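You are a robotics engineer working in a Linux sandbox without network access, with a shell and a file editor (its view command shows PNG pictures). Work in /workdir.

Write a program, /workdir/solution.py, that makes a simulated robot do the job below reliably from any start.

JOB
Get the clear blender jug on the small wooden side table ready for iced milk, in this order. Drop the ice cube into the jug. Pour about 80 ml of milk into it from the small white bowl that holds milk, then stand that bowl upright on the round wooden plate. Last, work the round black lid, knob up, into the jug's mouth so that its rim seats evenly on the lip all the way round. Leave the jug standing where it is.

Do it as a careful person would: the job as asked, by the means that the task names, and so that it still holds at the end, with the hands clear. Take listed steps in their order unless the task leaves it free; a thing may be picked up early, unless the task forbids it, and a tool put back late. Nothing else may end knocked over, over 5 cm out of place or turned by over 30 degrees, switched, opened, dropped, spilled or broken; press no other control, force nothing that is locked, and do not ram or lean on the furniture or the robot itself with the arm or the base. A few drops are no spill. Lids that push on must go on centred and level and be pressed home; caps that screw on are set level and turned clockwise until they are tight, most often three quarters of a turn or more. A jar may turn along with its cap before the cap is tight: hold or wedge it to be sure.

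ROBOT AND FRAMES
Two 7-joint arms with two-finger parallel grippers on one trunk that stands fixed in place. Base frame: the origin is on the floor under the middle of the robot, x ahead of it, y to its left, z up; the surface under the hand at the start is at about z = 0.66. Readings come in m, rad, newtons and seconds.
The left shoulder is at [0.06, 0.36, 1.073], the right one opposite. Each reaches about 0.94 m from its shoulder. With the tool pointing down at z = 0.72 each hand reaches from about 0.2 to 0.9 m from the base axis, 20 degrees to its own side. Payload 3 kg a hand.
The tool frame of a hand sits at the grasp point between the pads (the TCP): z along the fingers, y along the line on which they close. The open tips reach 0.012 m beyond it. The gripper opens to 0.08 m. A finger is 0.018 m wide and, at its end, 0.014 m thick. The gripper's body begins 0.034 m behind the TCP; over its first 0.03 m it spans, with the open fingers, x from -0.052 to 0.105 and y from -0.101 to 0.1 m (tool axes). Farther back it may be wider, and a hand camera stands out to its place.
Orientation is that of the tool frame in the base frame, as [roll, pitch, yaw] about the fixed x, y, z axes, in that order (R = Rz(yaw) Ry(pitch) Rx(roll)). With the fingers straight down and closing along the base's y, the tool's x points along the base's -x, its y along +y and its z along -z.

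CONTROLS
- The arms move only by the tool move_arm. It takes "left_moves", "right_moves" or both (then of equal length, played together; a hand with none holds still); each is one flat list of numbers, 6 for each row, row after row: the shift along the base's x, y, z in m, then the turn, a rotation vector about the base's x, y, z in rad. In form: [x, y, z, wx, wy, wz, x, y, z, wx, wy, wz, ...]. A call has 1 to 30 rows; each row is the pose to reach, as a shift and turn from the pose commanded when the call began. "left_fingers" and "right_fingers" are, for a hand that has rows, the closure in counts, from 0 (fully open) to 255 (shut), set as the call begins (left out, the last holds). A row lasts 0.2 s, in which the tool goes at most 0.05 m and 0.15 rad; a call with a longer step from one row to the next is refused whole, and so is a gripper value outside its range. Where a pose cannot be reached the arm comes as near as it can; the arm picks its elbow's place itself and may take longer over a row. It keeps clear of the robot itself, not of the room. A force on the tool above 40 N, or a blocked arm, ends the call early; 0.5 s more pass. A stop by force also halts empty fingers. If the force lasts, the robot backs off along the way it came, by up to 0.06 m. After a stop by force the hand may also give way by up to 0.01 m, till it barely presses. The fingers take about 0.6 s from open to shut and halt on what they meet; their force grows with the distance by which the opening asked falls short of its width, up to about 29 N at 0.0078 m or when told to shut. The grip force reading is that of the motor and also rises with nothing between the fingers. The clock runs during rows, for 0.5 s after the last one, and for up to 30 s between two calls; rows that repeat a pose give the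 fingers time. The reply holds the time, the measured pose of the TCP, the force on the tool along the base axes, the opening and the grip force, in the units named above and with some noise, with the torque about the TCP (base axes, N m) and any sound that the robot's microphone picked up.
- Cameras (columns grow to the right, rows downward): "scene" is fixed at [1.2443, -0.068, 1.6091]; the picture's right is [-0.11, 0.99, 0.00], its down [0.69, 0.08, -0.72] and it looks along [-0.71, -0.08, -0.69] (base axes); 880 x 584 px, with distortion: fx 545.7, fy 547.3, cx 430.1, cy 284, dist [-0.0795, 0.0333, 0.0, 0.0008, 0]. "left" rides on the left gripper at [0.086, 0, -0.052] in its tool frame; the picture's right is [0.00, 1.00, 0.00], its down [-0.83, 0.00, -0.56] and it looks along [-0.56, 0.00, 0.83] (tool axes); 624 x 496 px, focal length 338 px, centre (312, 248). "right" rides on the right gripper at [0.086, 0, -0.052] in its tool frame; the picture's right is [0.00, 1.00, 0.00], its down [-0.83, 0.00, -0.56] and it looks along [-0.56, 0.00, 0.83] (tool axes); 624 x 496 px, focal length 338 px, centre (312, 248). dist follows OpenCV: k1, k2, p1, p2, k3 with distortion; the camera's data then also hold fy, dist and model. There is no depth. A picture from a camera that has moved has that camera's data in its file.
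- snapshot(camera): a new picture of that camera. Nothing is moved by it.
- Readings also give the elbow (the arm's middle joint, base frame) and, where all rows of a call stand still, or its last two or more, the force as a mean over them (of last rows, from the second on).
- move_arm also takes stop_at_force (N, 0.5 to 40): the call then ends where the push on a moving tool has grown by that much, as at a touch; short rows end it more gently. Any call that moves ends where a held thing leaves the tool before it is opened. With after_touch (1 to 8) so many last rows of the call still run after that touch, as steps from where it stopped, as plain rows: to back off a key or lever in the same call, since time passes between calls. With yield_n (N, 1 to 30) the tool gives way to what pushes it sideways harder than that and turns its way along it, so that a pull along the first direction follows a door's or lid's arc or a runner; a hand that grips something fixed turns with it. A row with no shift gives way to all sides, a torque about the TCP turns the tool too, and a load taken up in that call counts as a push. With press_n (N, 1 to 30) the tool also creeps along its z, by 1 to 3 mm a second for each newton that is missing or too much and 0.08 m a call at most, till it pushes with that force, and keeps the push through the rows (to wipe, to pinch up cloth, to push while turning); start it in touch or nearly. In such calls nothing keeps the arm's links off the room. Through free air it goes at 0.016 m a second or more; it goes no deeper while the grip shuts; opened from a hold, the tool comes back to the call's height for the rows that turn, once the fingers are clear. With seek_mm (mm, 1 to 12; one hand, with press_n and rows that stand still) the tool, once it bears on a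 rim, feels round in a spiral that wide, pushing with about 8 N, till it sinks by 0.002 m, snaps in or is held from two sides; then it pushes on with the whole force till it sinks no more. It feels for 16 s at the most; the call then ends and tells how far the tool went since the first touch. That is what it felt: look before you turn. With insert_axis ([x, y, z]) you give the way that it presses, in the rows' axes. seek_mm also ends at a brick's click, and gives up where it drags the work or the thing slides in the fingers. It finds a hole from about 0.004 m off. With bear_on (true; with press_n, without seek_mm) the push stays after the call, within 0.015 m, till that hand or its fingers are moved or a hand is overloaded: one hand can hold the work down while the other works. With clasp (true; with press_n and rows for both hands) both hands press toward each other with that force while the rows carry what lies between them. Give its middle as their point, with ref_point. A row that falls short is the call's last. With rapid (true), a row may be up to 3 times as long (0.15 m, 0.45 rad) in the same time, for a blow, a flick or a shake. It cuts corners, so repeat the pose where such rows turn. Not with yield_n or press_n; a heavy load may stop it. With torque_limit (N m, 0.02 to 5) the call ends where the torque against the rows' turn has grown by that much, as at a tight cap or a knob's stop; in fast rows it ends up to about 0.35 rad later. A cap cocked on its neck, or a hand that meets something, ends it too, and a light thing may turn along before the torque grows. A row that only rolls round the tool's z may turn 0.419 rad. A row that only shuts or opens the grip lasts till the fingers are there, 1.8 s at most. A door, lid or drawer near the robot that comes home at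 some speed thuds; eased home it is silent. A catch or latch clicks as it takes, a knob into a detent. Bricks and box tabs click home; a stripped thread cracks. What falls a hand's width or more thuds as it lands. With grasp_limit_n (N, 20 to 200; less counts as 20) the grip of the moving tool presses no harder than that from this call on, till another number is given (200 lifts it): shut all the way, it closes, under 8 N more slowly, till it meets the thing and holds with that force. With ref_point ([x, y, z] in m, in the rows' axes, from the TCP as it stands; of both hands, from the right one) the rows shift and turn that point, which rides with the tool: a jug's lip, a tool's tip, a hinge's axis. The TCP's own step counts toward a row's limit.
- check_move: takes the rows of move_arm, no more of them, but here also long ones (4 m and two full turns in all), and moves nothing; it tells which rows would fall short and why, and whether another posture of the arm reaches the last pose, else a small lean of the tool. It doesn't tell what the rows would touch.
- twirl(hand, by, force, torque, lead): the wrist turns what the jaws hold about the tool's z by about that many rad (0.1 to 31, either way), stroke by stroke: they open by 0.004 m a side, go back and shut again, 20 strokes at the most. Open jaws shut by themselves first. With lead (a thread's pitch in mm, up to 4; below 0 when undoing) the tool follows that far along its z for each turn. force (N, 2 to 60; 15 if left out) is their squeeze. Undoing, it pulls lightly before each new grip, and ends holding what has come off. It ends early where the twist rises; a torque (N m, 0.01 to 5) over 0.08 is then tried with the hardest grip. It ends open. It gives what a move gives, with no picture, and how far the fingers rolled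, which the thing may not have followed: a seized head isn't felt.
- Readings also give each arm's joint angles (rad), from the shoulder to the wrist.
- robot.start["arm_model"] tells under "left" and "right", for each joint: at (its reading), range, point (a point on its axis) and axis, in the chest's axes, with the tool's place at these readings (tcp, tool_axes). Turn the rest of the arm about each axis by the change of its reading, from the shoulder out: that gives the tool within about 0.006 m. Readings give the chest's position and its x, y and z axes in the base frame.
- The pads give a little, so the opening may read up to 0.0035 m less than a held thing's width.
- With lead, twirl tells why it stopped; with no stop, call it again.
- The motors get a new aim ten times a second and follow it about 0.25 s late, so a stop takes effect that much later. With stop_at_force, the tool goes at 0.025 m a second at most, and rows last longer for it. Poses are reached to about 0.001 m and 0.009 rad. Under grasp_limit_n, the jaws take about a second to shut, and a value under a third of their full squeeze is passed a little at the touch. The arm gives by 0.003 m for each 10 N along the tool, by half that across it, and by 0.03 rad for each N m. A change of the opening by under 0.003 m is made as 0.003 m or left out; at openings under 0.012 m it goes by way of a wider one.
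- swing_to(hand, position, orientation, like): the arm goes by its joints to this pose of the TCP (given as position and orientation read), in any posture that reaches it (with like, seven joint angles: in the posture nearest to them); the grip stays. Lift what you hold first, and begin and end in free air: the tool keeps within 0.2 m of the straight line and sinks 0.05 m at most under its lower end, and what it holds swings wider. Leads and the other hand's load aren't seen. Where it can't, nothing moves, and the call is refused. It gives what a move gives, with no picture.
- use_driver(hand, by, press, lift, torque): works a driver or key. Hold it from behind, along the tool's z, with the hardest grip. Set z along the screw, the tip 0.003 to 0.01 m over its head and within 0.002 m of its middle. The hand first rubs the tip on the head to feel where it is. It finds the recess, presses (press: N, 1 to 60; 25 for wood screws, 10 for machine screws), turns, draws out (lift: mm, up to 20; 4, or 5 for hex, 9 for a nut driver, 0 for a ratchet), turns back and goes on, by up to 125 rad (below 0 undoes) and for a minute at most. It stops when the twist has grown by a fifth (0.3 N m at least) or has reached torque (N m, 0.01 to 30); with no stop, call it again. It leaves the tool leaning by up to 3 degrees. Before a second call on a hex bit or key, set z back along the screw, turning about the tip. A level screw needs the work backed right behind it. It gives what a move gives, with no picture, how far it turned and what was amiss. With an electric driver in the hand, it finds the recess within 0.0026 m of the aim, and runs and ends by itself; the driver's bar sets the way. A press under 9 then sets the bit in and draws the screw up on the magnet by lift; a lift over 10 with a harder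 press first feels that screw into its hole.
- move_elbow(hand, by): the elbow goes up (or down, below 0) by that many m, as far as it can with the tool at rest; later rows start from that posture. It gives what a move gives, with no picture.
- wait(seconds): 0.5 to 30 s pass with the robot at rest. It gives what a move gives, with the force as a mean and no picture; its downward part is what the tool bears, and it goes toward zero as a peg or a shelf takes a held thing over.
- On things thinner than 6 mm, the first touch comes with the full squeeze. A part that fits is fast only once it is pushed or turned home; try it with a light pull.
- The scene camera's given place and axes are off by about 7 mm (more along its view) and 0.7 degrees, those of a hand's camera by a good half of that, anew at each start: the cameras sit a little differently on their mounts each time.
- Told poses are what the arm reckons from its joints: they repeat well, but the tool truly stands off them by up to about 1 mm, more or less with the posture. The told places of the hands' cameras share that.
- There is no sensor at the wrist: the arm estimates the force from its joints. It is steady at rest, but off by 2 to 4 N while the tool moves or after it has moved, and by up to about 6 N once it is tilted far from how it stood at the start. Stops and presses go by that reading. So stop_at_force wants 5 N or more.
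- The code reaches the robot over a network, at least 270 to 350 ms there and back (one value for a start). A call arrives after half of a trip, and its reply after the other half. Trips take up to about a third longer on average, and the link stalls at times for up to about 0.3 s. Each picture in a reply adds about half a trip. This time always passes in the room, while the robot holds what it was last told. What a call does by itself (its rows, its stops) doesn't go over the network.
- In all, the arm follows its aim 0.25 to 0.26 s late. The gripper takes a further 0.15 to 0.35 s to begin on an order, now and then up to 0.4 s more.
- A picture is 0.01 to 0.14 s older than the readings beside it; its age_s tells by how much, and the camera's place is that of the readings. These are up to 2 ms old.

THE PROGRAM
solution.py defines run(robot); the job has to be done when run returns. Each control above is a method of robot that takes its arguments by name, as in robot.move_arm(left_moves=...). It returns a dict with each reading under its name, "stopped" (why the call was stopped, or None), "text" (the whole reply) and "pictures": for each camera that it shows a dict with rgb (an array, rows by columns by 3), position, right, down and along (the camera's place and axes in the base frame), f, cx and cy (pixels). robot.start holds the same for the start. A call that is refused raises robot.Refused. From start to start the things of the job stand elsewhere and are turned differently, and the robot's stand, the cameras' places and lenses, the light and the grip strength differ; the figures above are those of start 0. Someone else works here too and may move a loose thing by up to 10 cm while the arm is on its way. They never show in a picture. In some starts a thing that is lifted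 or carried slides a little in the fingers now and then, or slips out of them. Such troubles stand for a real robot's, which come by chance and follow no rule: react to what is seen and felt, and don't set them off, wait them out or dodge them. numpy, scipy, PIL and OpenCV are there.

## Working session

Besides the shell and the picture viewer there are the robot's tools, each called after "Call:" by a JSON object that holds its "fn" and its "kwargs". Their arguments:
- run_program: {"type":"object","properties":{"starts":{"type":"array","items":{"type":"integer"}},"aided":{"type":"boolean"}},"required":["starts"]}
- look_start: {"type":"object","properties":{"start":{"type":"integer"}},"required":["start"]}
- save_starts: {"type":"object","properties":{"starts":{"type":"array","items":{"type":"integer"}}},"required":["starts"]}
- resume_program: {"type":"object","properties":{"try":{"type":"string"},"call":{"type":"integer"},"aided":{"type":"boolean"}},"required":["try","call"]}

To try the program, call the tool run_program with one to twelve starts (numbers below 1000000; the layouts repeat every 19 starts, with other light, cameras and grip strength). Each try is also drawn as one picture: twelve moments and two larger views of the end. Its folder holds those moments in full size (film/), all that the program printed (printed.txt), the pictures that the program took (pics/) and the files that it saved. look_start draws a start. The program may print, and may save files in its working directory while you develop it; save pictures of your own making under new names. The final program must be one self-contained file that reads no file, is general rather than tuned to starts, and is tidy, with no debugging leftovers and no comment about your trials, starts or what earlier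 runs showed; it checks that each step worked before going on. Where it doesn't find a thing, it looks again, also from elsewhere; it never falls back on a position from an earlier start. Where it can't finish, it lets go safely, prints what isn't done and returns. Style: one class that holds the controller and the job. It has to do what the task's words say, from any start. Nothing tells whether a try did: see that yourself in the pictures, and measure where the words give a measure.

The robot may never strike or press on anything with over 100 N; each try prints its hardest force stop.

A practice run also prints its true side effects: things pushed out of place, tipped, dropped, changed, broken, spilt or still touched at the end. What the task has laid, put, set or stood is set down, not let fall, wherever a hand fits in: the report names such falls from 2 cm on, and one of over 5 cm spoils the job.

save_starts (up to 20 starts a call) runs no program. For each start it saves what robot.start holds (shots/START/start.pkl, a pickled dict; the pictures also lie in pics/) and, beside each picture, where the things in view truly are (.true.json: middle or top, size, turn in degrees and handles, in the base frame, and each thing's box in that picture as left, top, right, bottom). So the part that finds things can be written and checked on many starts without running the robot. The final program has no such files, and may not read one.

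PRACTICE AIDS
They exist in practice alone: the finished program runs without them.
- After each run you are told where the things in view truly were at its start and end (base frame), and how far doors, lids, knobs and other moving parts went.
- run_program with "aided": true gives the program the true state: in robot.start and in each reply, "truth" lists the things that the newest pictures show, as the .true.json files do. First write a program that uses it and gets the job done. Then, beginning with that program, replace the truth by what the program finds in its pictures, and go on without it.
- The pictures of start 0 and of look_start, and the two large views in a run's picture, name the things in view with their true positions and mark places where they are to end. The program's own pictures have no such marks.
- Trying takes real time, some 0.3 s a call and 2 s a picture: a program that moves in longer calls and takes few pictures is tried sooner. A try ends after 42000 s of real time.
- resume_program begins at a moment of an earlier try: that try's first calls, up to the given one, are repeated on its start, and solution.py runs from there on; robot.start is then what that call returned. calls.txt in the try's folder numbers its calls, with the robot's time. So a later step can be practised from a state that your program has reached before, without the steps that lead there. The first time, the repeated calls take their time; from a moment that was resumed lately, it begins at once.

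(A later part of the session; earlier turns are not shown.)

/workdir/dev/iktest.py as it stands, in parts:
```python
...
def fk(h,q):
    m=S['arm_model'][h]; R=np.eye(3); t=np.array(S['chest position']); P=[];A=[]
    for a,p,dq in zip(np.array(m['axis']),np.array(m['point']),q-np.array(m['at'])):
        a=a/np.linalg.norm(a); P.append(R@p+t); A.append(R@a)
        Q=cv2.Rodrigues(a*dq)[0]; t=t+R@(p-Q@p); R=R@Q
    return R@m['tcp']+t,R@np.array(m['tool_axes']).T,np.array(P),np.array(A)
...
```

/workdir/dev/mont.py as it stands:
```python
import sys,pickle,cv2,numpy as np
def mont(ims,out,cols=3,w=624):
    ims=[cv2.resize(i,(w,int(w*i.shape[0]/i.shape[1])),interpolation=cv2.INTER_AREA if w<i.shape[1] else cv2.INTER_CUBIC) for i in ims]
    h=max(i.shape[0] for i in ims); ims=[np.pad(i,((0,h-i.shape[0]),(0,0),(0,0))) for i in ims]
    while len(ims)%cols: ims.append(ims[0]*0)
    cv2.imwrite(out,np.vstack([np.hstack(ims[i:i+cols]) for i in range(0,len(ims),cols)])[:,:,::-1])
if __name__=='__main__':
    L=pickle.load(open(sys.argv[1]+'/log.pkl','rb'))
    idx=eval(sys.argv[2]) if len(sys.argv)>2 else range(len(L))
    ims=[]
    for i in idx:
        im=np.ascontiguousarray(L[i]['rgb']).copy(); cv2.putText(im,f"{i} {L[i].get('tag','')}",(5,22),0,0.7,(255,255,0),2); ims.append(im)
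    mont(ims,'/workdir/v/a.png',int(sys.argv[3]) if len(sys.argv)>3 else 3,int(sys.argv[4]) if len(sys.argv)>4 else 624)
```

Call:
{"fn": "run_program", "kwargs": {"starts": [0,1,2,3,4,5,6,7,8,9], "aided": true}}

```text
start 0: the program ran to its end; ended at 19 s after 13 calls; force stops 0; side effects: none; picture: runs/009_start0/film.png
truly, at the start (base frame, m): ice cube middle [0.576, -0.34, 0.674], turned 16.0 degrees; blender jug middle [0.41, -0.051, 0.763], turned -17.0 degrees; wine bowl middle [0.709, 0.147, 0.687], turned -43.0 degrees; wooden plate middle [0.735, -0.315, 0.669], turned -10.0 degrees; blender lid middle [0.465, -0.352, 0.679], turned 86.0 degrees
truly, at the end (base frame, m): ice cube middle [0.576, -0.34, 0.674], turned 16.0 degrees; blender jug middle [0.41, -0.051, 0.763], turned -17.0 degrees; wine bowl middle [0.709, 0.147, 0.687], turned -43.0 degrees; wooden plate middle [0.735, -0.315, 0.669], turned -10.0 degrees; blender lid middle [0.465, -0.352, 0.679], turned 86.0 degrees; bottle gourd middle [0.75, -0.064, 0.765], turned 90.0 degrees

start 1: the program ran to its end; ended at 20 s after 13 calls; force stops 0; side effects: none; picture: runs/009_start1/film.png
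truly, at the start (base frame, m): ice cube middle [0.316, -0.019, 0.674], turned -35.0 degrees; blender jug middle [0.456, -0.001, 0.763], turned 178.0 degrees; wine bowl middle [0.492, 0.206, 0.687], turned -79.0 degrees; wooden plate middle [0.629, -0.323, 0.669], turned 86.0 degrees; blender lid middle [0.402, -0.334, 0.679], turned -97.0 degrees; bottle gourd middle [0.7, 0.038, 0.765], turned 90.0 degrees
truly, at the end (base frame, m): ice cube middle [0.316, -0.019, 0.674], turned -35.0 degrees; blender jug middle [0.456, -0.001, 0.763], turned 178.0 degrees; wine bowl middle [0.492, 0.206, 0.687], turned -79.0 degrees; wooden plate middle [0.629, -0.323, 0.669], turned 86.0 degrees; blender lid middle [0.402, -0.334, 0.679], turned -97.0 degrees; bottle gourd middle [0.7, 0.038, 0.765], turned 90.0 degrees

start 2: the program ran to its end; ended at 18 s after 13 calls; force stops 0; side effects: none; picture: runs/009_start2/film.png
truly, at the start (base frame, m): ice cube middle [0.552, -0.064, 0.674], turned 96.0 degrees; blender jug middle [0.344, 0.106, 0.763], turned 22.0 degrees; wine bowl middle [0.629, 0.193, 0.687], turned 113.0 degrees; wooden plate middle [0.747, -0.218, 0.669], turned -112.0 degrees; blender lid middle [0.399, -0.263, 0.679], turned 23.0 degrees
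truly, at the end (base frame, m): ice cube middle [0.552, -0.064, 0.674], turned 96.0 degrees; blender jug middle [0.344, 0.106, 0.763], turned 22.0 degrees; wine bowl middle [0.629, 0.193, 0.687], turned 113.0 degrees; wooden plate middle [0.747, -0.218, 0.669], turned -112.0 degrees; blender lid middle [0.399, -0.263, 0.679], turned 23.0 degrees; bottle gourd middle [0.7, 0.025, 0.765], turned 90.0 degrees

start 3: the program ran to its end; ended at 18 s after 13 calls; force stops 0; side effects: none; picture: runs/009_start3/film.png
truly, at the start (base frame, m): ice cube middle [0.489, -0.093, 0.674], turned -72.0 degrees; blender jug middle [0.486, 0.063, 0.763], turned -174.0 degrees; wine bowl middle [0.636, 0.238, 0.687], turned -35.0 degrees; wooden plate middle [0.759, -0.226, 0.669], turned -45.0 degrees; blender lid middle [0.483, -0.244, 0.679], turned -163.0 degrees
truly, at the end (base frame, m): ice cube middle [0.489, -0.093, 0.674], turned -72.0 degrees; blender jug middle [0.486, 0.063, 0.763], turned -174.0 degrees; wine bowl middle [0.636, 0.238, 0.687], turned -35.0 degrees; wooden plate middle [0.759, -0.226, 0.669], turned -45.0 degrees; blender lid middle [0.483, -0.244, 0.679], turned -163.0 degrees; bottle gourd middle [0.827, 0.07, 0.765], turned 90.0 degrees

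start 4: the program ran to its end; ended at 21 s after 13 calls; force stops 0; side effects: none; picture: runs/009_start4/film.png
truly, at the start (base frame, m): ice cube middle [0.511, -0.182, 0.674], turned -137.0 degrees; blender jug middle [0.42, -0.008, 0.763], turned -84.0 degrees; wine bowl middle [0.68, 0.235, 0.687], turned -75.0 degrees; wooden plate middle [0.846, -0.195, 0.669], turned 13.0 degrees; blender lid middle [0.434, -0.303, 0.679], turned 101.0 degrees; bottle gourd middle [0.767, 0.07, 0.765], turned 90.0 degrees
truly, at the end (base frame, m): ice cube middle [0.511, -0.182, 0.674], turned -137.0 degrees; blender jug middle [0.42, -0.008, 0.763], turned -84.0 degrees; wine bowl middle [0.68, 0.235, 0.687], turned -75.0 degrees; wooden plate middle [0.846, -0.195, 0.669], turned 13.0 degrees; blender lid middle [0.434, -0.303, 0.679], turned 101.0 degrees; bottle gourd middle [0.767, 0.07, 0.765], turned 90.0 degrees

start 5: the program ran to its end; ended at 19 s after 13 calls; force stops 0; side effects: none; picture: runs/009_start5/film.png
truly, at the start (base frame, m): ice cube middle [0.574, -0.205, 0.674], turned 29.0 degrees; blender jug middle [0.384, -0.049, 0.763], turned 136.0 degrees; wine bowl middle [0.49, 0.226, 0.687], turned -127.0 degrees; wooden plate middle [0.791, -0.287, 0.669], turned 59.0 degrees; blender lid middle [0.377, -0.3, 0.679], turned 0.0 degrees
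truly, at the end (base frame, m): ice cube middle [0.574, -0.205, 0.674], turned 29.0 degrees; blender jug middle [0.384, -0.049, 0.763], turned 136.0 degrees; wine bowl middle [0.49, 0.226, 0.687], turned -127.0 degrees; wooden plate middle [0.791, -0.287, 0.669], turned 59.0 degrees; blender lid middle [0.377, -0.3, 0.679], turned 0.0 degrees; bottle gourd middle [0.75, -0.036, 0.765], turned 90.0 degrees

start 6: the program ran to its end; ended at 17 s after 13 calls; force stops 0; side effects: none; picture: runs/009_start6/film.png
truly, at the start (base frame, m): ice cube middle [0.572, -0.217, 0.674], turned 165.0 degrees; blender jug middle [0.416, -0.082, 0.763], turned -92.0 degrees; wine bowl middle [0.599, -0.077, 0.687], turned -121.0 degrees; wooden plate middle [0.804, -0.349, 0.669], turned -177.0 degrees; blender lid middle [0.434, -0.344, 0.679], turned -65.0 degrees
truly, at the end (base frame, m): ice cube middle [0.572, -0.217, 0.674], turned 165.0 degrees; blender jug middle [0.416, -0.082, 0.763], turned -92.0 degrees; wine bowl middle [0.599, -0.077, 0.687], turned -121.0 degrees; wooden plate middle [0.804, -0.349, 0.669], turned -177.0 degrees; blender lid middle [0.434, -0.344, 0.679], turned -65.0 degrees; bottle gourd middle [0.8, -0.081, 0.765], turned 90.0 degrees

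start 7: the program ran to its end; ended at 18 s after 13 calls; force stops 0; side effects: none; picture: runs/009_start7/film.png
truly, at the start (base frame, m): ice cube middle [0.341, -0.119, 0.674], turned 169.0 degrees; blender jug middle [0.478, -0.154, 0.763], turned 86.0 degrees; wine bowl middle [0.713, 0.055, 0.687], turned -1.0 degrees; wooden plate middle [0.791, -0.353, 0.669], turned -82.0 degrees; blender lid middle [0.492, -0.394, 0.679], turned 171.0 degrees; bottle gourd middle [0.75, -0.098, 0.765], turned 90.0 degrees
truly, at the end (base frame, m): ice cube middle [0.341, -0.119, 0.674], turned 169.0 degrees; blender jug middle [0.478, -0.154, 0.763], turned 86.0 degrees; wine bowl middle [0.713, 0.055, 0.687], turned -1.0 degrees; wooden plate middle [0.791, -0.353, 0.669], turned -82.0 degrees; blender lid middle [0.492, -0.394, 0.679], turned 171.0 degrees; bottle gourd middle [0.75, -0.098, 0.765], turned 90.0 degrees

start 8: the program ran to its end; ended at 18 s after 13 calls; force stops 0; side effects: none; picture: runs/009_start8/film.png
truly, at the start (base frame, m): ice cube middle [0.55, -0.223, 0.674], turned -78.0 degrees; blender jug middle [0.406, -0.011, 0.763], turned 5.0 degrees; wine bowl middle [0.324, 0.211, 0.687], turned 48.0 degrees; wooden plate middle [0.749, -0.259, 0.669], turned -176.0 degrees; blender lid middle [0.415, -0.301, 0.679], turned 15.0 degrees
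truly, at the end (base frame, m): ice cube middle [0.55, -0.223, 0.674], turned -78.0 degrees; blender jug middle [0.406, -0.011, 0.763], turned 5.0 degrees; wine bowl middle [0.324, 0.211, 0.687], turned 48.0 degrees; wooden plate middle [0.749, -0.259, 0.669], turned -176.0 degrees; blender lid middle [0.415, -0.301, 0.679], turned 15.0 degrees

start 9: the program ran to its end; ended at 18 s after 13 calls; force stops 0; side effects: none; picture: runs/009_start9/film.png
truly, at the start (base frame, m): ice cube middle [0.398, -0.178, 0.674], turned 142.0 degrees; blender jug middle [0.536, -0.079, 0.763], turned 114.0 degrees; wine bowl middle [0.677, 0.177, 0.687], turned 137.0 degrees; wooden plate middle [0.72, -0.323, 0.669], turned 1.0 degrees; blender lid middle [0.43, -0.304, 0.679], turned -87.0 degrees
truly, at the end (base frame, m): ice cube middle [0.398, -0.178, 0.674], turned 142.0 degrees; blender jug middle [0.536, -0.079, 0.763], turned 114.0 degrees; wine bowl middle [0.677, 0.177, 0.687], turned 137.0 degrees; wooden plate middle [0.72, -0.323, 0.669], turned 1.0 degrees; blender lid middle [0.43, -0.304, 0.679], turned -87.0 degrees; bottle gourd middle [0.75, -0.032, 0.765], turned 90.0 degrees
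```

Call:
{"fn": "run_program", "kwargs": {"starts": [10,11,12,13,14,15,16,17,18], "aided": true}}

```text
start 10: the program ran to its end; ended at 19 s after 13 calls; force stops 0; side effects: none; picture: runs/010_start10/film.png
truly, at the start (base frame, m): ice cube middle [0.305, -0.135, 0.674], turned 155.0 degrees; blender jug middle [0.398, -0.002, 0.763], turned -173.0 degrees; wine bowl middle [0.479, 0.296, 0.687], turned -156.0 degrees; wooden plate middle [0.699, -0.199, 0.669], turned 44.0 degrees; blender lid middle [0.401, -0.284, 0.679], turned -139.0 degrees; bottle gourd middle [0.768, 0.12, 0.765], turned 90.0 degrees
truly, at the end (base frame, m): ice cube middle [0.305, -0.135, 0.674], turned 155.0 degrees; blender jug middle [0.398, -0.002, 0.763], turned -173.0 degrees; wine bowl middle [0.479, 0.296, 0.687], turned -156.0 degrees; wooden plate middle [0.699, -0.199, 0.669], turned 44.0 degrees; blender lid middle [0.401, -0.284, 0.679], turned -139.0 degrees; bottle gourd middle [0.768, 0.12, 0.765], turned 90.0 degrees

start 11: the program ran to its end; ended at 19 s after 13 calls; force stops 0; side effects: none; picture: runs/010_start11/film.png
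truly, at the start (base frame, m): ice cube middle [0.345, -0.09, 0.674], turned 48.0 degrees; blender jug middle [0.377, 0.141, 0.763], turned 169.0 degrees; wine bowl middle [0.427, 0.315, 0.687], turned -103.0 degrees; wooden plate middle [0.733, -0.184, 0.669], turned 152.0 degrees; blender lid middle [0.468, -0.065, 0.679], turned -93.0 degrees
truly, at the end (base frame, m): ice cube middle [0.345, -0.09, 0.674], turned 48.0 degrees; blender jug middle [0.377, 0.141, 0.763], turned 169.0 degrees; wine bowl middle [0.427, 0.315, 0.687], turned -103.0 degrees; wooden plate middle [0.733, -0.184, 0.669], turned 152.0 degrees; blender lid middle [0.468, -0.065, 0.679], turned -93.0 degrees; bottle gourd middle [0.7, 0.171, 0.765], turned 90.0 degrees

start 12: the program ran to its end; ended at 19 s after 13 calls; force stops 0; side effects: none; picture: runs/010_start12/film.png
truly, at the start (base frame, m): ice cube middle [0.758, 0.085, 0.674], turned -45.0 degrees; blender jug middle [0.694, -0.157, 0.763], turned -169.0 degrees; wine bowl middle [0.421, -0.291, 0.687], turned 83.0 degrees; wooden plate middle [0.413, 0.251, 0.669], turned -118.0 degrees; blender lid middle [0.755, 0.281, 0.679], turned 15.0 degrees
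truly, at the end (base frame, m): ice cube middle [0.758, 0.085, 0.674], turned -45.0 degrees; blender jug middle [0.694, -0.157, 0.763], turned -169.0 degrees; wine bowl middle [0.421, -0.291, 0.687], turned 83.0 degrees; wooden plate middle [0.413, 0.251, 0.669], turned -118.0 degrees; blender lid middle [0.755, 0.281, 0.679], turned 15.0 degrees; bottle gourd middle [0.358, -0.12, 0.765], turned -90.0 degrees

start 13: the program ran to its end; ended at 20 s after 13 calls; force stops 0; side effects: none; picture: runs/010_start13/film.png
truly, at the start (base frame, m): ice cube middle [0.531, -0.019, 0.674], turned -171.0 degrees; blender jug middle [0.43, 0.101, 0.763], turned 92.0 degrees; wine bowl middle [0.616, 0.173, 0.687], turned 94.0 degrees; wooden plate middle [0.861, -0.209, 0.669], turned -84.0 degrees; blender lid middle [0.551, -0.218, 0.679], turned 44.0 degrees
truly, at the end (base frame, m): ice cube middle [0.531, -0.019, 0.674], turned -171.0 degrees; blender jug middle [0.43, 0.101, 0.763], turned 92.0 degrees; wine bowl middle [0.616, 0.173, 0.687], turned 94.0 degrees; wooden plate middle [0.861, -0.209, 0.669], turned -84.0 degrees; blender lid middle [0.551, -0.218, 0.679], turned 44.0 degrees; bottle gourd middle [0.8, 0.104, 0.765], turned 90.0 degrees

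start 14: the program ran to its end; ended at 18 s after 13 calls; force stops 0; side effects: none; picture: runs/010_start14/film.png
truly, at the start (base frame, m): ice cube middle [0.416, -0.176, 0.674], turned -170.0 degrees; blender jug middle [0.356, 0.192, 0.763], turned 154.0 degrees; wine bowl middle [0.604, 0.18, 0.687], turned 80.0 degrees; wooden plate middle [0.74, -0.256, 0.669], turned -67.0 degrees; blender lid middle [0.352, -0.312, 0.679], turned 73.0 degrees
truly, at the end (base frame, m): ice cube middle [0.416, -0.176, 0.674], turned -170.0 degrees; blender jug middle [0.356, 0.192, 0.763], turned 154.0 degrees; wine bowl middle [0.604, 0.18, 0.687], turned 80.0 degrees; wooden plate middle [0.74, -0.256, 0.669], turned -67.0 degrees; blender lid middle [0.352, -0.312, 0.679], turned 73.0 degrees; bottle gourd middle [0.7, 0.004, 0.765], turned 90.0 degrees

start 15: the program ran to its end; ended at 17 s after 13 calls; force stops 0; side effects: none; picture: runs/010_start15/film.png
truly, at the start (base frame, m): ice cube middle [0.347, -0.153, 0.674], turned 166.0 degrees; blender jug middle [0.47, 0.096, 0.763], turned 117.0 degrees; wine bowl middle [0.741, 0.153, 0.687], turned -95.0 degrees; wooden plate middle [0.792, -0.301, 0.669], turned 59.0 degrees; blender lid middle [0.38, -0.31, 0.679], turned -69.0 degrees
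truly, at the end (base frame, m): ice cube middle [0.347, -0.153, 0.674], turned 166.0 degrees; blender jug middle [0.47, 0.096, 0.763], turned 117.0 degrees; wine bowl middle [0.741, 0.153, 0.687], turned -95.0 degrees; wooden plate middle [0.792, -0.301, 0.669], turned 59.0 degrees; blender lid middle [0.38, -0.31, 0.679], turned -69.0 degrees; bottle gourd middle [0.75, -0.049, 0.765], turned 90.0 degrees

start 16: the program ran to its end; ended at 18 s after 13 calls; force stops 0; side effects: none; picture: runs/010_start16/film.png
truly, at the start (base frame, m): ice cube middle [0.385, -0.02, 0.674], turned 109.0 degrees; blender jug middle [0.514, 0.047, 0.763], turned -107.0 degrees; wine bowl middle [0.723, 0.219, 0.687], turned 155.0 degrees; wooden plate middle [0.808, -0.251, 0.669], turned 79.0 degrees; blender lid middle [0.445, -0.271, 0.679], turned -84.0 degrees
truly, at the end (base frame, m): ice cube middle [0.385, -0.02, 0.674], turned 109.0 degrees; blender jug middle [0.514, 0.047, 0.763], turned -107.0 degrees; wine bowl middle [0.723, 0.219, 0.687], turned 155.0 degrees; wooden plate middle [0.808, -0.251, 0.669], turned 79.0 degrees; blender lid middle [0.445, -0.271, 0.679], turned -84.0 degrees; bottle gourd middle [0.8, 0.023, 0.765], turned 90.0 degrees

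start 17: the program ran to its end; ended at 19 s after 13 calls; force stops 0; side effects: none; picture: runs/010_start17/film.png
truly, at the start (base frame, m): ice cube middle [0.342, -0.336, 0.674], turned -83.0 degrees; blender jug middle [0.371, -0.021, 0.763], turned 105.0 degrees; wine bowl middle [0.764, 0.138, 0.687], turned 48.0 degrees; wooden plate middle [0.706, -0.332, 0.669], turned 86.0 degrees; blender lid middle [0.484, -0.31, 0.679], turned 166.0 degrees
truly, at the end (base frame, m): ice cube middle [0.342, -0.336, 0.674], turned -83.0 degrees; blender jug middle [0.371, -0.021, 0.763], turned 105.0 degrees; wine bowl middle [0.764, 0.138, 0.687], turned 48.0 degrees; wooden plate middle [0.706, -0.332, 0.669], turned 86.0 degrees; blender lid middle [0.484, -0.31, 0.679], turned 166.0 degrees; bottle gourd middle [0.75, -0.035, 0.765], turned 90.0 degrees

start 18: the program ran to its end; ended at 18 s after 13 calls; force stops 0; side effects: none; picture: runs/010_start18/film.png
truly, at the start (base frame, m): ice cube middle [0.34, -0.077, 0.674], turned -62.0 degrees; blender jug middle [0.53, -0.107, 0.763], turned -167.0 degrees; wine bowl middle [0.483, 0.136, 0.687], turned 173.0 degrees; wooden plate middle [0.776, -0.295, 0.669], turned -6.0 degrees; blender lid middle [0.43, -0.33, 0.679], turned 103.0 degrees
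truly, at the end (base frame, m): ice cube middle [0.34, -0.077, 0.674], turned -62.0 degrees; blender jug middle [0.53, -0.107, 0.763], turned -167.0 degrees; wine bowl middle [0.483, 0.136, 0.687], turned 173.0 degrees; wooden plate middle [0.776, -0.295, 0.669], turned -6.0 degrees; blender lid middle [0.43, -0.33, 0.679], turned 103.0 degrees; bottle gourd middle [0.75, 0.01, 0.765], turned 90.0 degrees
```

```bash
cd /workdir; python3 dev/mont.py runs/009_start1 "range(8)" 4 468; python3 - <<'EOF'
import sys,glob,pickle,numpy as np,cv2
sys.path.insert(0,'dev'); from mont import mont
ims=[]
for s in range(19):
    L=pickle.load(open(glob.glob(f'runs/0[01][90]_start{s}/log.pkl')[0],'rb'))
    im=L[6]['rgb'][248-90:248+90,312-90:312+90].copy(); cv2.putText(im,str(s),(2,14),0,0.5,(255,255,0)); ims.append(im)
mont(ims,'v/b.png',7,220)
EOF
```

```text
(no output)
```

View /workdir/v/a.png

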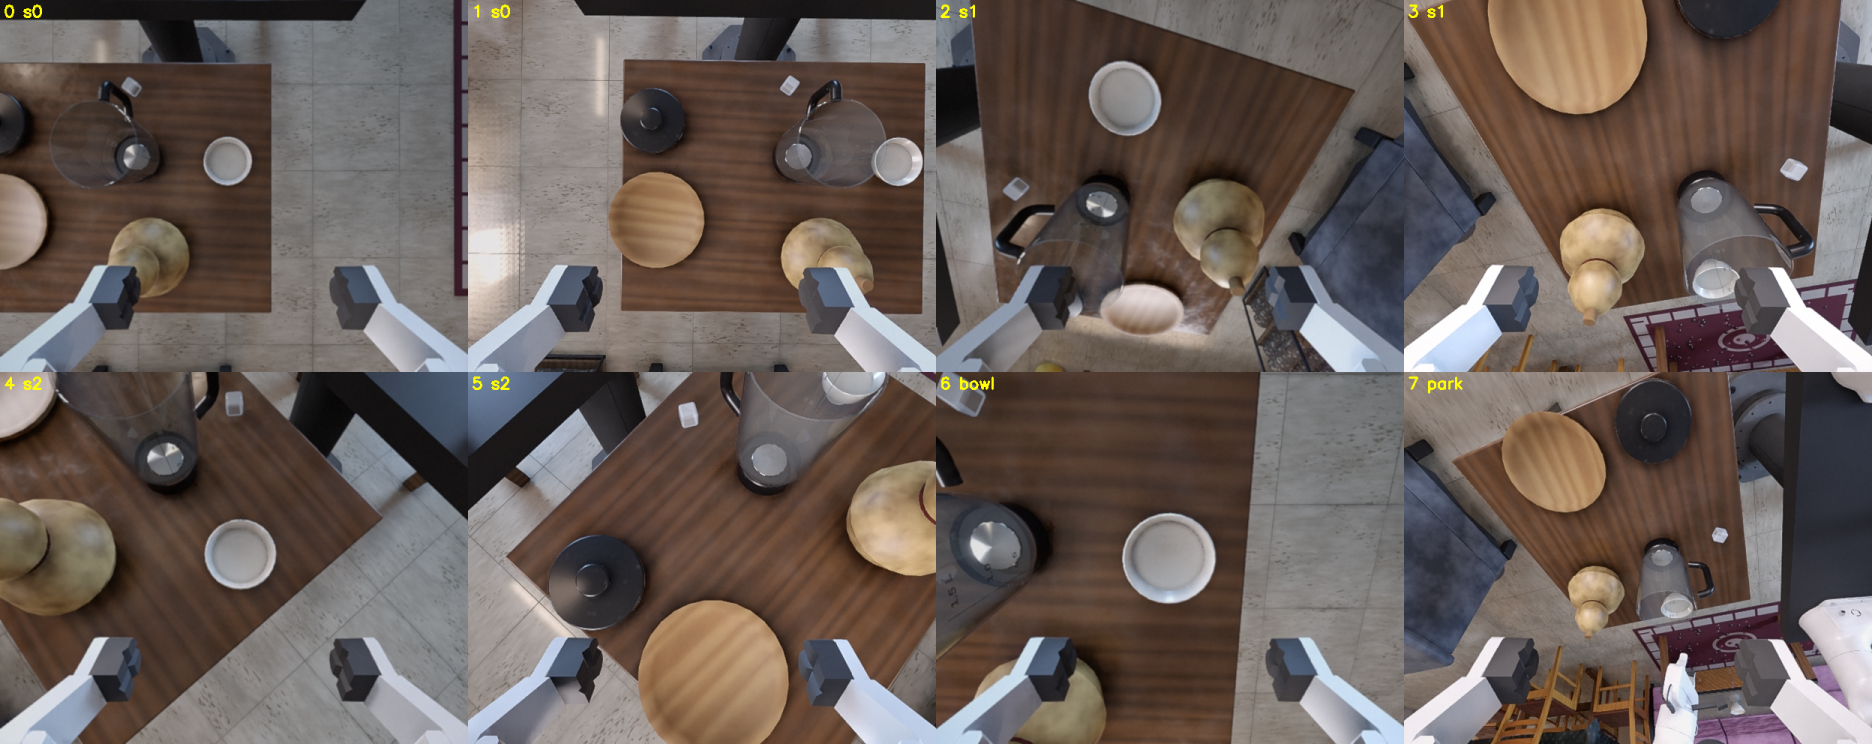

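View /workdir/v/b.png

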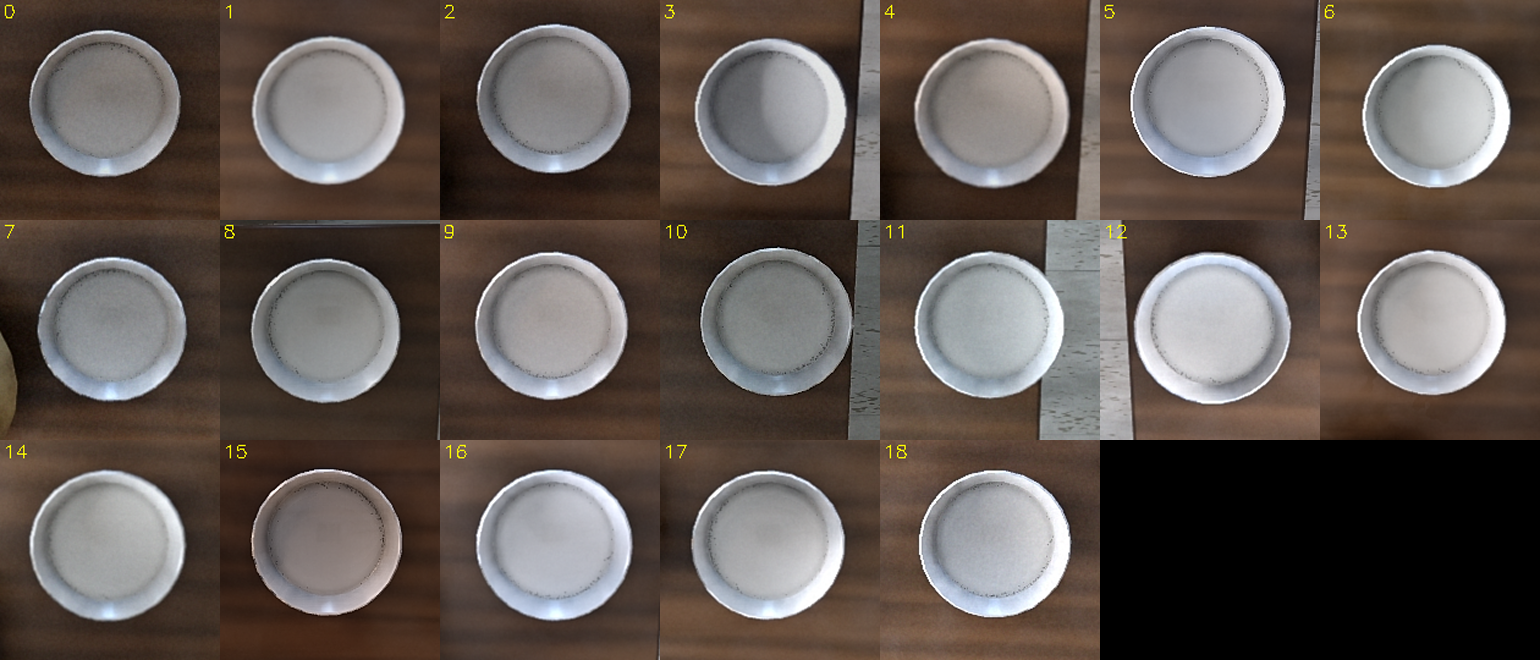

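```bash
cd /workdir/dev; cat > p0_head.py <<'EOF'
"""Get a blender jug ready for iced milk: ice in, 80 ml of milk in, bowl onto the plate, lid on."""
import cv2
import numpy as np
from scipy import ndimage
from scipy.optimize import least_squares
from scipy.spatial.transform import Rotation


class IcedMilk:
    """Finds the things with the cameras, plans the arms' paths and does the job."""

    HANDS = ("left", "right")
    SIDE = {"left": 1.0, "right": -1.0}
    OTHER = {"left": "right", "right": "left"}
    UP = np.array([0.0, 0.0, 1.0])

    # Round things as outlines, each a stack of (radius, height above the foot) in m.
    OUTLINES = {
        "plate": [[(0.1095, 0.0175), (0.108, 0.009)]],
        "lid": [[(0.0712, 0.023), (0.0712, 0.014)]],
        "bowl": [[(0.0515, 0.0525), (0.041, 0.024), (0.0215, 0.0)]],
        "jug": [[(0.028, 0.028)], [(0.0665, 0.205)]],
    }
    KNOB = (0.023, 0.036)
    ICE = np.array([0.030, 0.030, 0.028])

    # The map of the work area: its corner, cell size and number of cells along x and y.
    MAP_CORNER, CELL, MAP_SHAPE = np.array([0.14, -0.70]), 0.002, (480, 700)

EOF
cat > p1_see.py <<'EOF'
    # ------------------------------------------------------------------ geometry

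    @staticmethod
    def turn(vector):
        return cv2.Rodrigues(np.asarray(vector, float))[0]

    @staticmethod
    def turn_of(matrix):
        return cv2.Rodrigues(matrix)[0].ravel()

    @staticmethod
    def heading(angle):
        return np.stack([np.cos(angle), np.sin(angle), np.zeros_like(angle)], -1)

    # ------------------------------------------------------------------ pictures

    def make_view(self, camera, picture):
        """A picture with its log colours and a mask of what the hand itself does not hide."""
        view = dict(picture, camera=camera)
        view["log"] = np.log(cv2.GaussianBlur(picture["rgb"].astype(np.float32), (0, 0), 0.8) + 10)
        view["root"] = np.exp(view["log"] / 2) / 5
        height, width = picture["rgb"].shape[:2]
        clear = np.zeros((height, width), np.uint8)
        clear[3:-3, 3:-3] = 1
        if camera != "scene":
            finger = np.array([(0, 425), (85, 312), (215, 312), (215, 450), (150, 496), (0, 496)])
            cv2.fillPoly(clear, [finger, finger * (-1, 1) + (width, 0)], 0)
            clear[-25:] = 0
        view["clear"] = clear.astype(np.float32)
        return view

    def camera_pose(self, view):
        """Place and axes of the camera, corrected by how it truly sits on its mount."""
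        mount = self.mounts[view["camera"]]
        axes = np.array([view["right"], view["down"], view["along"]]).T
        return view["position"] + axes @ mount[:3], axes @ self.turn(mount[3:])

    def project(self, view, points):
        place, axes = self.camera_pose(view)
        local = (points - place) @ axes
        flat = np.clip(local[..., :2] / np.maximum(local[..., 2:], 1e-3), -3, 3)
        if view.get("dist") is not None:
            k1, k2, p1, p2, k3 = view["dist"][:5]
            x, y = flat[..., 0], flat[..., 1]
            r2 = np.minimum(x * x + y * y, 2.0)
            gain = 1 + r2 * (k1 + r2 * (k2 + r2 * k3))
            flat = np.stack([x * gain + 2 * p1 * x * y + p2 * (r2 + 2 * x * x),
                             y * gain + 2 * p2 * x * y + p1 * (r2 + 2 * y * y)], -1)
        return flat * (view["f"], view.get("fy", view["f"])) + (view["cx"] - 0.5, view["cy"] - 0.5)

    @staticmethod
    def sample(image, pixels):
        grid = pixels.astype(np.float32).reshape(-1, pixels.shape[-2], 2)
        return cv2.remap(image, grid, None, cv2.INTER_LINEAR).reshape(pixels.shape[:-1] + image.shape[2:])

    def map_pixels(self, view, height):
        """Where each cell of the map, at this height above the table, lies in the picture."""
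        cells = np.moveaxis(np.indices(self.MAP_SHAPE)[:, ::4, ::4] + 1.5, 0, -1)
        points = np.dstack([self.MAP_CORNER + cells * self.CELL, np.full(cells.shape[:2], self.top + height)])
        return cv2.resize(self.project(view, points).astype(np.float32), self.MAP_SHAPE[::-1])

    def map_peak(self, score):
        cell = np.unravel_index(np.argmax(score), score.shape)
        return np.append(self.MAP_CORNER + np.array(cell) * self.CELL, self.top), score[cell]

    def map_distance(self, place):
        x, y = np.ogrid[:self.MAP_SHAPE[0], :self.MAP_SHAPE[1]]
        return np.hypot(self.MAP_CORNER[0] + x * self.CELL - place[0], self.MAP_CORNER[1] + y * self.CELL - place[1])

    def tones(self, view):
        """How far each pixel is table wood, pale, yellowish or black, judged against the table's colour."""
        if "tones" not in view:
            log = view["log"]
            pixels = self.map_pixels(view, 0)[::6, ::6]
            seen = self.sample(log, pixels)[(self.sample(view["clear"], pixels) > 0.5) & self.table[::6, ::6]]
            seen = seen if len(seen) > 50 else log[::8, ::8].reshape(-1, 3)
            redness = seen[:, 0] - seen[:, 1]
            red, green, blue = np.moveaxis(log - np.median(seen[redness >= np.percentile(redness, 75)], 0), -1, 0)
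            view["tones"] = {
                "wood": np.clip((red - blue + 0.4) / 0.15, 0, 1) * np.clip((0.6 - green) / 0.2, 0, 1),
                "pale": np.clip((blue - 0.35) / 0.5, 0, 1) * np.clip((blue - red - 0.15) / 0.2, 0, 1),
                "yellow": np.clip((red - blue + 0.4) / 0.15, 0, 1) * np.clip((green - red - 0.08) / 0.08, 0, 1),
                "black": np.clip((-0.1 - red) / 0.4, 0, 1) * np.clip((blue - red - 0.2) / 0.2, 0, 1),
            }
        return view["tones"]

    # ------------------------------------------------------------------ round things

    def ring_map(self, view, radius, height):
        """For each cell: how well the picture's edges follow a level ring round it, and how much of it shows."""
        pixels = self.map_pixels(view, height)
        flat = cv2.GaussianBlur(self.sample(view["log"], pixels), (0, 0), 0.7)
        clear = cv2.erode(np.floor(self.sample(view["clear"], pixels)), np.ones((5, 5)))
        gx, gy = cv2.Sobel(flat, -1, 0, 1) / 8, cv2.Sobel(flat, -1, 1, 0) / 8
        xx, yy, xy = (gx * gx).mean(2), (gy * gy).mean(2), (gx * gy).mean(2)
        weight = clear / (xx + yy + 0.025 ** 2)
        size = int(radius / self.CELL) + 3
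        x, y = np.mgrid[-size:size + 1, -size:size + 1]
        ring = np.exp(-(np.hypot(x, y) - radius / self.CELL) ** 2)
        ring, twice = ring / ring.sum(), 2 * np.arctan2(y, x)
        layers = (((xx - yy) * weight, np.cos(twice)), (2 * xy * weight, np.sin(twice)), (clear, 1))
        along, across, shown = (cv2.filter2D(a, -1, ring * b, borderType=cv2.BORDER_CONSTANT) for a, b in layers)
        return (along + across) / np.maximum(shown, 0.6), shown

    def round_map(self, view, name):
        """For each cell: how much it looks as if this round thing stood there, and how much of it would show."""
        rings = [outline[0] for outline in self.OUTLINES[name]]
        maps = [self.ring_map(view, *ring) for ring in rings]
        score, shown = np.mean(maps, 0)
        if name == "lid":
            score = 0.7 * score + 0.3 * self.ring_map(view, *self.KNOB)[0]
        if name == "bowl":
            pale = self.sample(self.tones(view)["pale"], self.map_pixels(view, rings[0][1]))
            score = score * np.minimum(1, cv2.blur(pale, (37, 37)) / 0.8) ** 2
        return score, shown

    def outline(self, view, rings, foot, axes):
        """Points of a stack of rings that form its outline in the picture, with their pixels and normals."""
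        around = self.heading(np.linspace(0, 2 * np.pi, 120, endpoint=False))
        points = np.array([radius * around + height * self.UP for radius, height in rings])
        pixels = self.project(view, foot + points @ axes.T)
        normals = (np.roll(pixels, 1, 1) - np.roll(pixels, -1, 1))[..., ::-1] * (1, -1)
        normals /= np.linalg.norm(normals, axis=-1, keepdims=True) + 1e-9
        normals *= np.sign(((pixels - pixels.mean(1, keepdims=True)) * normals).sum(-1, keepdims=True))
        pick = np.argmax((pixels * normals[0]).sum(-1), 0), np.arange(len(around))
        return points[pick], pixels[pick], normals[pick]

    def edges(self, view, outlines, foot, axes, reach):
        """The strongest edge within reach pixels of each outline point: model points, pixels, normals."""
        points, pixels, normals = map(np.vstack, zip(*(self.outline(view, o, foot, axes) for o in outlines)))
        steps = np.arange(-reach - 1, reach + 1.1, 0.25)
        lines = pixels[:, None] + steps[:, None] * normals[:, None]
        sideways = normals[:, None, ::-1] * (1, -1)
        profile = sum(self.sample(view["root"], lines + shift * sideways) for shift in (-1.5, 0, 1.5)) / 3
        slope = np.linalg.norm(profile[:, 8:] - profile[:, :-8], axis=-1)
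        best = np.argmax(slope * np.exp(-0.5 * (steps[4:-4] / reach) ** 2), 1)
        good = (self.sample(view["clear"], lines).min(1) > 0.99) & (slope.max(1) > 0.05)
        good &= (best > 0) & (best < slope.shape[1] - 1)
        return points[good], (pixels + steps[best + 4, None] * normals)[good], normals[good]

    def fit(self, view, outlines, pose_of, spread, reaches=(6, 3, 2)):
        """Fit outlines to the picture's edges.

        pose_of turns parameters (zero at first, likely within spread) into a foot and axes.
        Returns the parameters, the share of the outline that lies on an edge, and those edges.
        """
        def misses(scaled):
            foot, axes = pose_of(scaled * spread)
            return ((self.project(view, foot + points @ axes.T) - pixels) * normals).sum(1)

        spread = np.array(spread)
        found = np.zeros(len(spread))
        for reach in reaches:
            points, pixels, normals = self.edges(view, outlines, *pose_of(found * spread), reach)
            found = least_squares(lambda v: np.append(misses(v), 0.3 * v), found,
                                  loss="cauchy", f_scale=reach / 4, max_nfev=20).x
        near = np.abs(misses(found)) < 1.2
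        return found * spread, near.sum() / (120 * len(outlines)), (points[near], pixels[near], normals[near])

    def fit_standing(self, view, name, foot):
        """Refine where a round thing stands: its foot, the share of its outline that fits, and the edges."""
        place, _ = self.camera_pose(view)
        ray = (foot - place) / (foot - place)[2]
        shift, share, edges = self.fit(
            view, self.OUTLINES[name], lambda v: (foot + (v[0], v[1], 0) + v[2] * ray, np.eye(3)), [0.01, 0.01, 0.003])
        return foot + (shift[0], shift[1], 0), share, edges

    def find_round(self, views, name):
        """Search the whole table for a round thing; returns its sightings as (view, foot, edges)."""
        maps = [self.round_map(view, name) for view in views]
        agreed = sum(cv2.dilate(score, np.ones((13, 13))) * shown for score, shown in maps)
        agreed = cv2.blur(agreed / (sum(shown for _, shown in maps) + 0.7), (7, 7)) * self.table
        rough, _ = self.map_peak(agreed)
        sightings = []
        for view, (score, _) in zip(views, maps):
            foot, strength = self.map_peak(score * (self.map_distance(rough) < 0.035))
            if strength > 0.3:
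                foot, share, edges = self.fit_standing(view, name, foot)
                if share > 0.45:
                    sightings.append((view, foot, edges))
        return sightings

    def calibrate(self, sightings):
        """Solve for the cameras' mounts, the table's height and the things' places from all sightings."""
        cameras, names = list(self.mounts), list(sightings)
        start = np.array([np.median([foot[:2] for _, foot, _ in sightings[name]], 0) for name in names])
        spread = np.array([[0.003] * 3 + [0.006] * 3] * len(cameras))
        spread[cameras.index("scene")] *= 2.5

        def misses(values):
            self.mounts.update(zip(cameras, values[:spread.size].reshape(-1, 6) * spread))
            self.top = self.TABLE_Z + self.TOPS * values[spread.size]
            result = [0.6 * values[:spread.size + 1]]
            for name, xy in zip(names, start + 0.005 * values[spread.size + 1:].reshape(-1, 2)):
                self.things[name] = np.append(xy, self.top)
                for view, _, (points, pixels, normals) in sightings[name]:
                    result.append(0.5 * ((self.project(view, self.things[name] + points) - pixels) * normals).sum(1))
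            return np.concatenate(result)

        values = np.zeros(spread.size + 1 + start.size)
        for loss in ("soft_l1", "cauchy"):
            values = least_squares(misses, values, loss=loss, max_nfev=20).x
        return misses(values)

EOF
cat > t_cal.py <<'EOF'
import pickle,glob,sys,time,numpy as np
exec(open('p0_head.py').read()+open('p1_see.py').read())
NM={'plate':'wooden plate','lid':'blender lid','bowl':'wine bowl','jug':'blender jug','ice':'ice cube','gourd':'bottle gourd'}
def true(T,n):
    t=T[NM[n]]; c=np.array(t['centre'][:2])
    if n=='jug': a=np.radians(t['yaw']); c=c-0.025*np.array([np.cos(a),np.sin(a)])
    return c
def new():
    J=IcedMilk.__new__(IcedMilk); J.top=J.TABLE_Z=0.66; J.TOPS=0.003; J.mounts={c:np.zeros(6) for c in('left','right','scene')}; J.things={}; J.table=np.ones(J.MAP_SHAPE,bool); return J
if __name__=='__main__':
  out={}
  for s in range(19):
    L=pickle.load(open(glob.glob(f'../runs/0[01][90]_start{s}/log.pkl')[0],'rb')); T=L[-1]['truth']
    J=new(); t=time.time(); V=[J.make_view(p['cam'],p) for p in L[:6]]
    S={n:J.find_round(V,n) for n in J.OUTLINES}; t1=time.time()
    r=J.calibrate({n:v for n,v in S.items() if v})
    print(s,[len(v) for v in S.values()],' '.join(str(((J.things[n][:2]-true(T,n))*1000).round(1)) for n in J.things),'top %.4f rms %.2f t %.1f %.1f'%(J.top,2*r[19:].std(),t1-t,time.time()-t1))
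    out[s]=(J.mounts,J.things,J.top,{n:[({k:v[k] for k in('camera','position','right','down','along','f','cx','cy')},f,e) for v,f,e in S[n]] for n in S},T)
  pickle.dump(out,open('cal.pkl','wb'))
EOF
python3 t_cal.py
```

```text
0 [3, 2, 3, 6] [-1.1  6.2] [0.8 6.1] [-4.5 -1. ] [ 0.9 -0.4] top 0.6545 rms 1.15 t 2.7 0.2
1 [5, 3, 5, 6] [-2.1  2.3] [0.8 4.9] [ 0.2 -3.8] [ 0.1 -0.4] top 0.6557 rms 1.56 t 2.7 0.2
2 [3, 4, 6, 5] [0.2 2.4] [2.2 2.7] [-0.5 -1.4] [2.7 0.5] top 0.6577 rms 0.79 t 2.5 0.2
3 [4, 4, 5, 4] [-0.7  2.4] [1.2 2.6] [-1.5 -2.8] [-0.5  0.5] top 0.6610 rms 3.23 t 2.5 0.2
4 [3, 4, 4, 6] [-3.9  2.4] [0.5 4.4] [-3.4 -4.5] [-0.6 -1.2] top 0.6575 rms 1.11 t 2.4 0.2
5 [3, 3, 4, 6] [-0.7  4.7] [2.9 2.2] [-0.1 -4.5] [ 1.6 -0.8] top 0.6549 rms 1.49 t 2.4 0.2
6 [3, 2, 6, 5] [-1.7  4.7] [1.2 6.5] [-1.5  1.6] [1.5 0.6] top 0.6542 rms 1.10 t 2.4 0.2
7 [3, 2, 5, 4] [-2.7  4.6] [0.9 7.5] [-3.3 -0.4] [0.5 1.9] top 0.6564 rms 1.16 t 2.4 0.2
8 [3, 3, 4, 6] [-1.9  4.8] [1.7 3.5] [ 1.5 -3.7] [ 0.4 -0.5] top 0.6559 rms 1.25 t 2.5 0.2
9 [3, 3, 4, 6] [-2.8  3.9] [1.8 3.4] [-4.  -2.7] [-1.3  0.8] top 0.6547 rms 1.14 t 2.6 0.8
10 [5, 4, 3, 6] [-1.4  1.6] [2.1 3.1] [-0.6 -4. ] [1.4 0. ] top 0.6568 rms 1.11 t 2.7 0.9
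11 [5, 6, 2, 4] [-1.2  0.9] [1.2 1.3] [ 0.7 -4. ] [ 1.3 -0.3] top 0.6584 rms 0.94 t 2.8 0.3
12 [4, 3, 3, 3] [ 1.5 -0.9] [-0.1 -2.2] [1.2 2.3] [-2.   0.5] top 0.6594 rms 1.03 t 2.8 0.6
13 [3, 6, 6, 5] [-1.7  2.1] [0.3 3.2] [-2.  -1.5] [ 0.8 -0.3] top 0.6566 rms 0.88 t 2.9 0.2
14 [3, 3, 6, 4] [-1.7  0.6] [-1.  3.] [-0.4 -1.4] [1.6 0.4] top 0.6592 rms 1.82 t 2.7 0.5
15 [3, 3, 3, 6] [-4.9  4.9] [2.2 7.2] [-5.8 -2.9] [-1.8 -1.7] top 0.6515 rms 1.24 t 2.6 0.8
16 [3, 4, 4, 6] [-3.   1.1] [-0.6  2.3] [-1.8 -2.4] [-1.  -0.1] top 0.6579 rms 1.09 t 2.8 0.3
17 [3, 4, 3, 6] [-1.6  5.2] [2.5 7.3] [-4.   1.4] [ 2.6 -0.1] top 0.6551 rms 1.48 t 2.9 0.3
18 [3, 2, 6, 6] [-1.7  5.7] [2.9 3.9] [-1.3 -2.4] [-1.8  0.9] top 0.6549 rms 0.78 t 2.8 0.2
```

```bash
cd /workdir/dev; cat > t_dims.py <<'EOF'
from t_cal import *
D=pickle.load(open('cal.pkl','rb'))
rings=[(n,r) for n,o in IcedMilk.OUTLINES.items() for oo in o for r in oo]
J=new()
def res(s,g,m,split=False):
    mounts,things,top,S,T=D[s]; J.mounts['left']=m[:6]; J.mounts['right']=m[6:12]; out=[m[:12]/0.005*0.5,m[12:]/0.0005]; per={}
    for i,n in enumerate(S):
        for v,f,(P,px,N) in S[n]:
            if np.linalg.norm(f[:2]-true(T,n))>0.02: continue
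            r=np.hypot(P[:,0],P[:,1]); Q=P.copy(); ks=[]
            for k,(nn,(rr,zz)) in enumerate(rings):
                sel=(nn==n)&(abs(r-rr)<1e-6)&(abs(P[:,2]-zz)<1e-6); ks.append(sel)
                Q[sel,:2]*=1+g[2*k]/rr; Q[sel,2]+=g[2*k+1]
            e=((J.project(v,np.r_[true(T,n)+m[12+2*i:14+2*i],0.66]+Q)-px)*N).sum(1); out.append(e)
            for k,sel in enumerate(ks): per.setdefault(k,[]).extend(e[sel])
    return per if split else np.concatenate(out)
g=np.zeros(2*len(rings)); M={s:np.r_[D[s][0]['left'],D[s][0]['right'],np.zeros(8)] for s in D}
for it in range(12):
    H=np.eye(len(g))/0.002**2; b=-g/0.002**2; keep={}
    for s in D:
        x=np.r_[g,M[s]]; f=lambda x:res(s,x[:len(g)],x[len(g):]); r=f(x)
        Jm=np.array([(f(x+1e-6*e)-r)/1e-6 for e in np.eye(len(x))]).T; w=1/(1+(r/0.7)**2); w[:20]=1
        A=Jm.T@(Jm*w[:,None]); bb=-Jm.T@(w*r); n=len(g); Ai=np.linalg.inv(A[n:,n:])
        H+=A[:n,:n]-A[:n,n:]@Ai@A[n:,:n]; b+=bb[:n]-A[:n,n:]@Ai@bb[n:]; keep[s]=(Ai,A[n:,:n],bb[n:])
    dg=np.linalg.solve(H,b); g+=dg
    for s in D: M[s]+=keep[s][0]@(keep[s][2]-keep[s][1]@dg)
for k,(n,r) in enumerate(rings):
    e=np.concatenate([res(s,g,M[s],True)[k] for s in D]); print(n,r,(np.array(r)+g[2*k:2*k+2]).round(4),len(e),np.median(abs(e)).round(2) if len(e) else '')
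print(np.array(list(M.values())).std(0).round(4)); print(np.array(list(M.values())).mean(0).round(4))
EOF
python3 t_dims.py
```

```text
plate (0.1095, 0.0175) [0.1103 0.0174] 4567 0.21
plate (0.108, 0.009) [0.1103 0.0168] 1375 0.25
lid (0.0712, 0.023) [0.0722 0.0231] 3578 0.54
lid (0.0712, 0.014) [0.0732 0.0228] 1937 0.74
bowl (0.0515, 0.0525) [0.0523 0.0525] 7533 0.2
bowl (0.041, 0.024) [0.0413 0.0243] 960 0.24
bowl (0.0215, 0.0) [ 0.0214 -0.0003] 415 0.22
jug (0.028, 0.028) [0.0292 0.0272] 11089 0.25
jug (0.0665, 0.205) [0.0681 0.2072] 5426 0.62
[0.0022 0.003  0.0043 0.0039 0.0027 0.0054 0.0025 0.002  0.0049 0.0034
 0.0031 0.0061 0.0005 0.0004 0.0007 0.0009 0.0005 0.0005 0.0007 0.0005]
[-0.0013  0.0001 -0.0031  0.0006  0.0012 -0.002  -0.0015 -0.0006 -0.001
 -0.0003  0.0002 -0.0009  0.0006  0.0002  0.0003  0.0004 -0.0001 -0.0003
 -0.0002 -0.0001]
```

```bash
cd /workdir/dev; cat >> t_dims.py <<'EOF'
for n,rr in (('lid',0.0712),('jug',0.0665),('jug',0.028),('bowl',0.0515),('plate',0.1095)):
    A=[];E=[]
    for s in D:
        mounts,things,top,S,T=D[s]; m=M[s]; J.mounts['left']=m[:6]; J.mounts['right']=m[6:12]; i=list(S).index(n)
        for v,f,(P,px,N) in S[n]:
            sel=abs(np.hypot(P[:,0],P[:,1])-rr)<1e-6; c=np.r_[true(T,n)+m[12+2*i:14+2*i],0.66]
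            e=((px-J.project(v,c+P))*N).sum(1); k=((J.project(v,c+P*[1+0.001/rr,1+0.001/rr,1])-J.project(v,c+P))*N).sum(1)
            A+=list((np.degrees(np.arctan2(P[sel,1],P[sel,0]))-T[NM[n]]['yaw']+11.25)%360); E+=list((e/k)[sel])
    A=np.array(A);E=np.array(E); print(n,rr,[float(np.median(E[A//22.5==k]).round(1)) for k in range(16)])
EOF
python3 t_dims.py | tail -5
```

```text
lid 0.0712 [1.1, 1.3, 1.0, 1.0, 1.2, 1.2, 1.1, 1.0, 1.0, 1.2, 1.2, 0.9, 1.3, 1.5, 1.4, 0.9]
jug 0.0665 [1.6, 1.8, 2.5, 1.5, 1.4, 1.3, 1.5, 1.7, 1.6, 1.6, 1.4, 1.5, 1.2, 1.8, 1.7, 2.5]
jug 0.028 [1.2, 1.2, 1.2, 1.1, 1.2, 1.2, 1.1, 1.1, 1.0, 1.1, 1.2, 1.1, 1.1, 1.3, 1.3, 1.3]
bowl 0.0515 [0.8, 0.9, 0.9, 0.8, 0.9, 0.9, 0.9, 0.9, 0.8, 0.8, 0.9, 0.8, 0.9, 0.8, 1.0, 0.9]
plate 0.1095 [0.8, 0.7, 0.7, 0.9, 0.8, 0.8, 0.8, 0.9, 0.8, 0.7, 0.6, 0.7, 0.8, 0.7, 0.7, 0.8]
```

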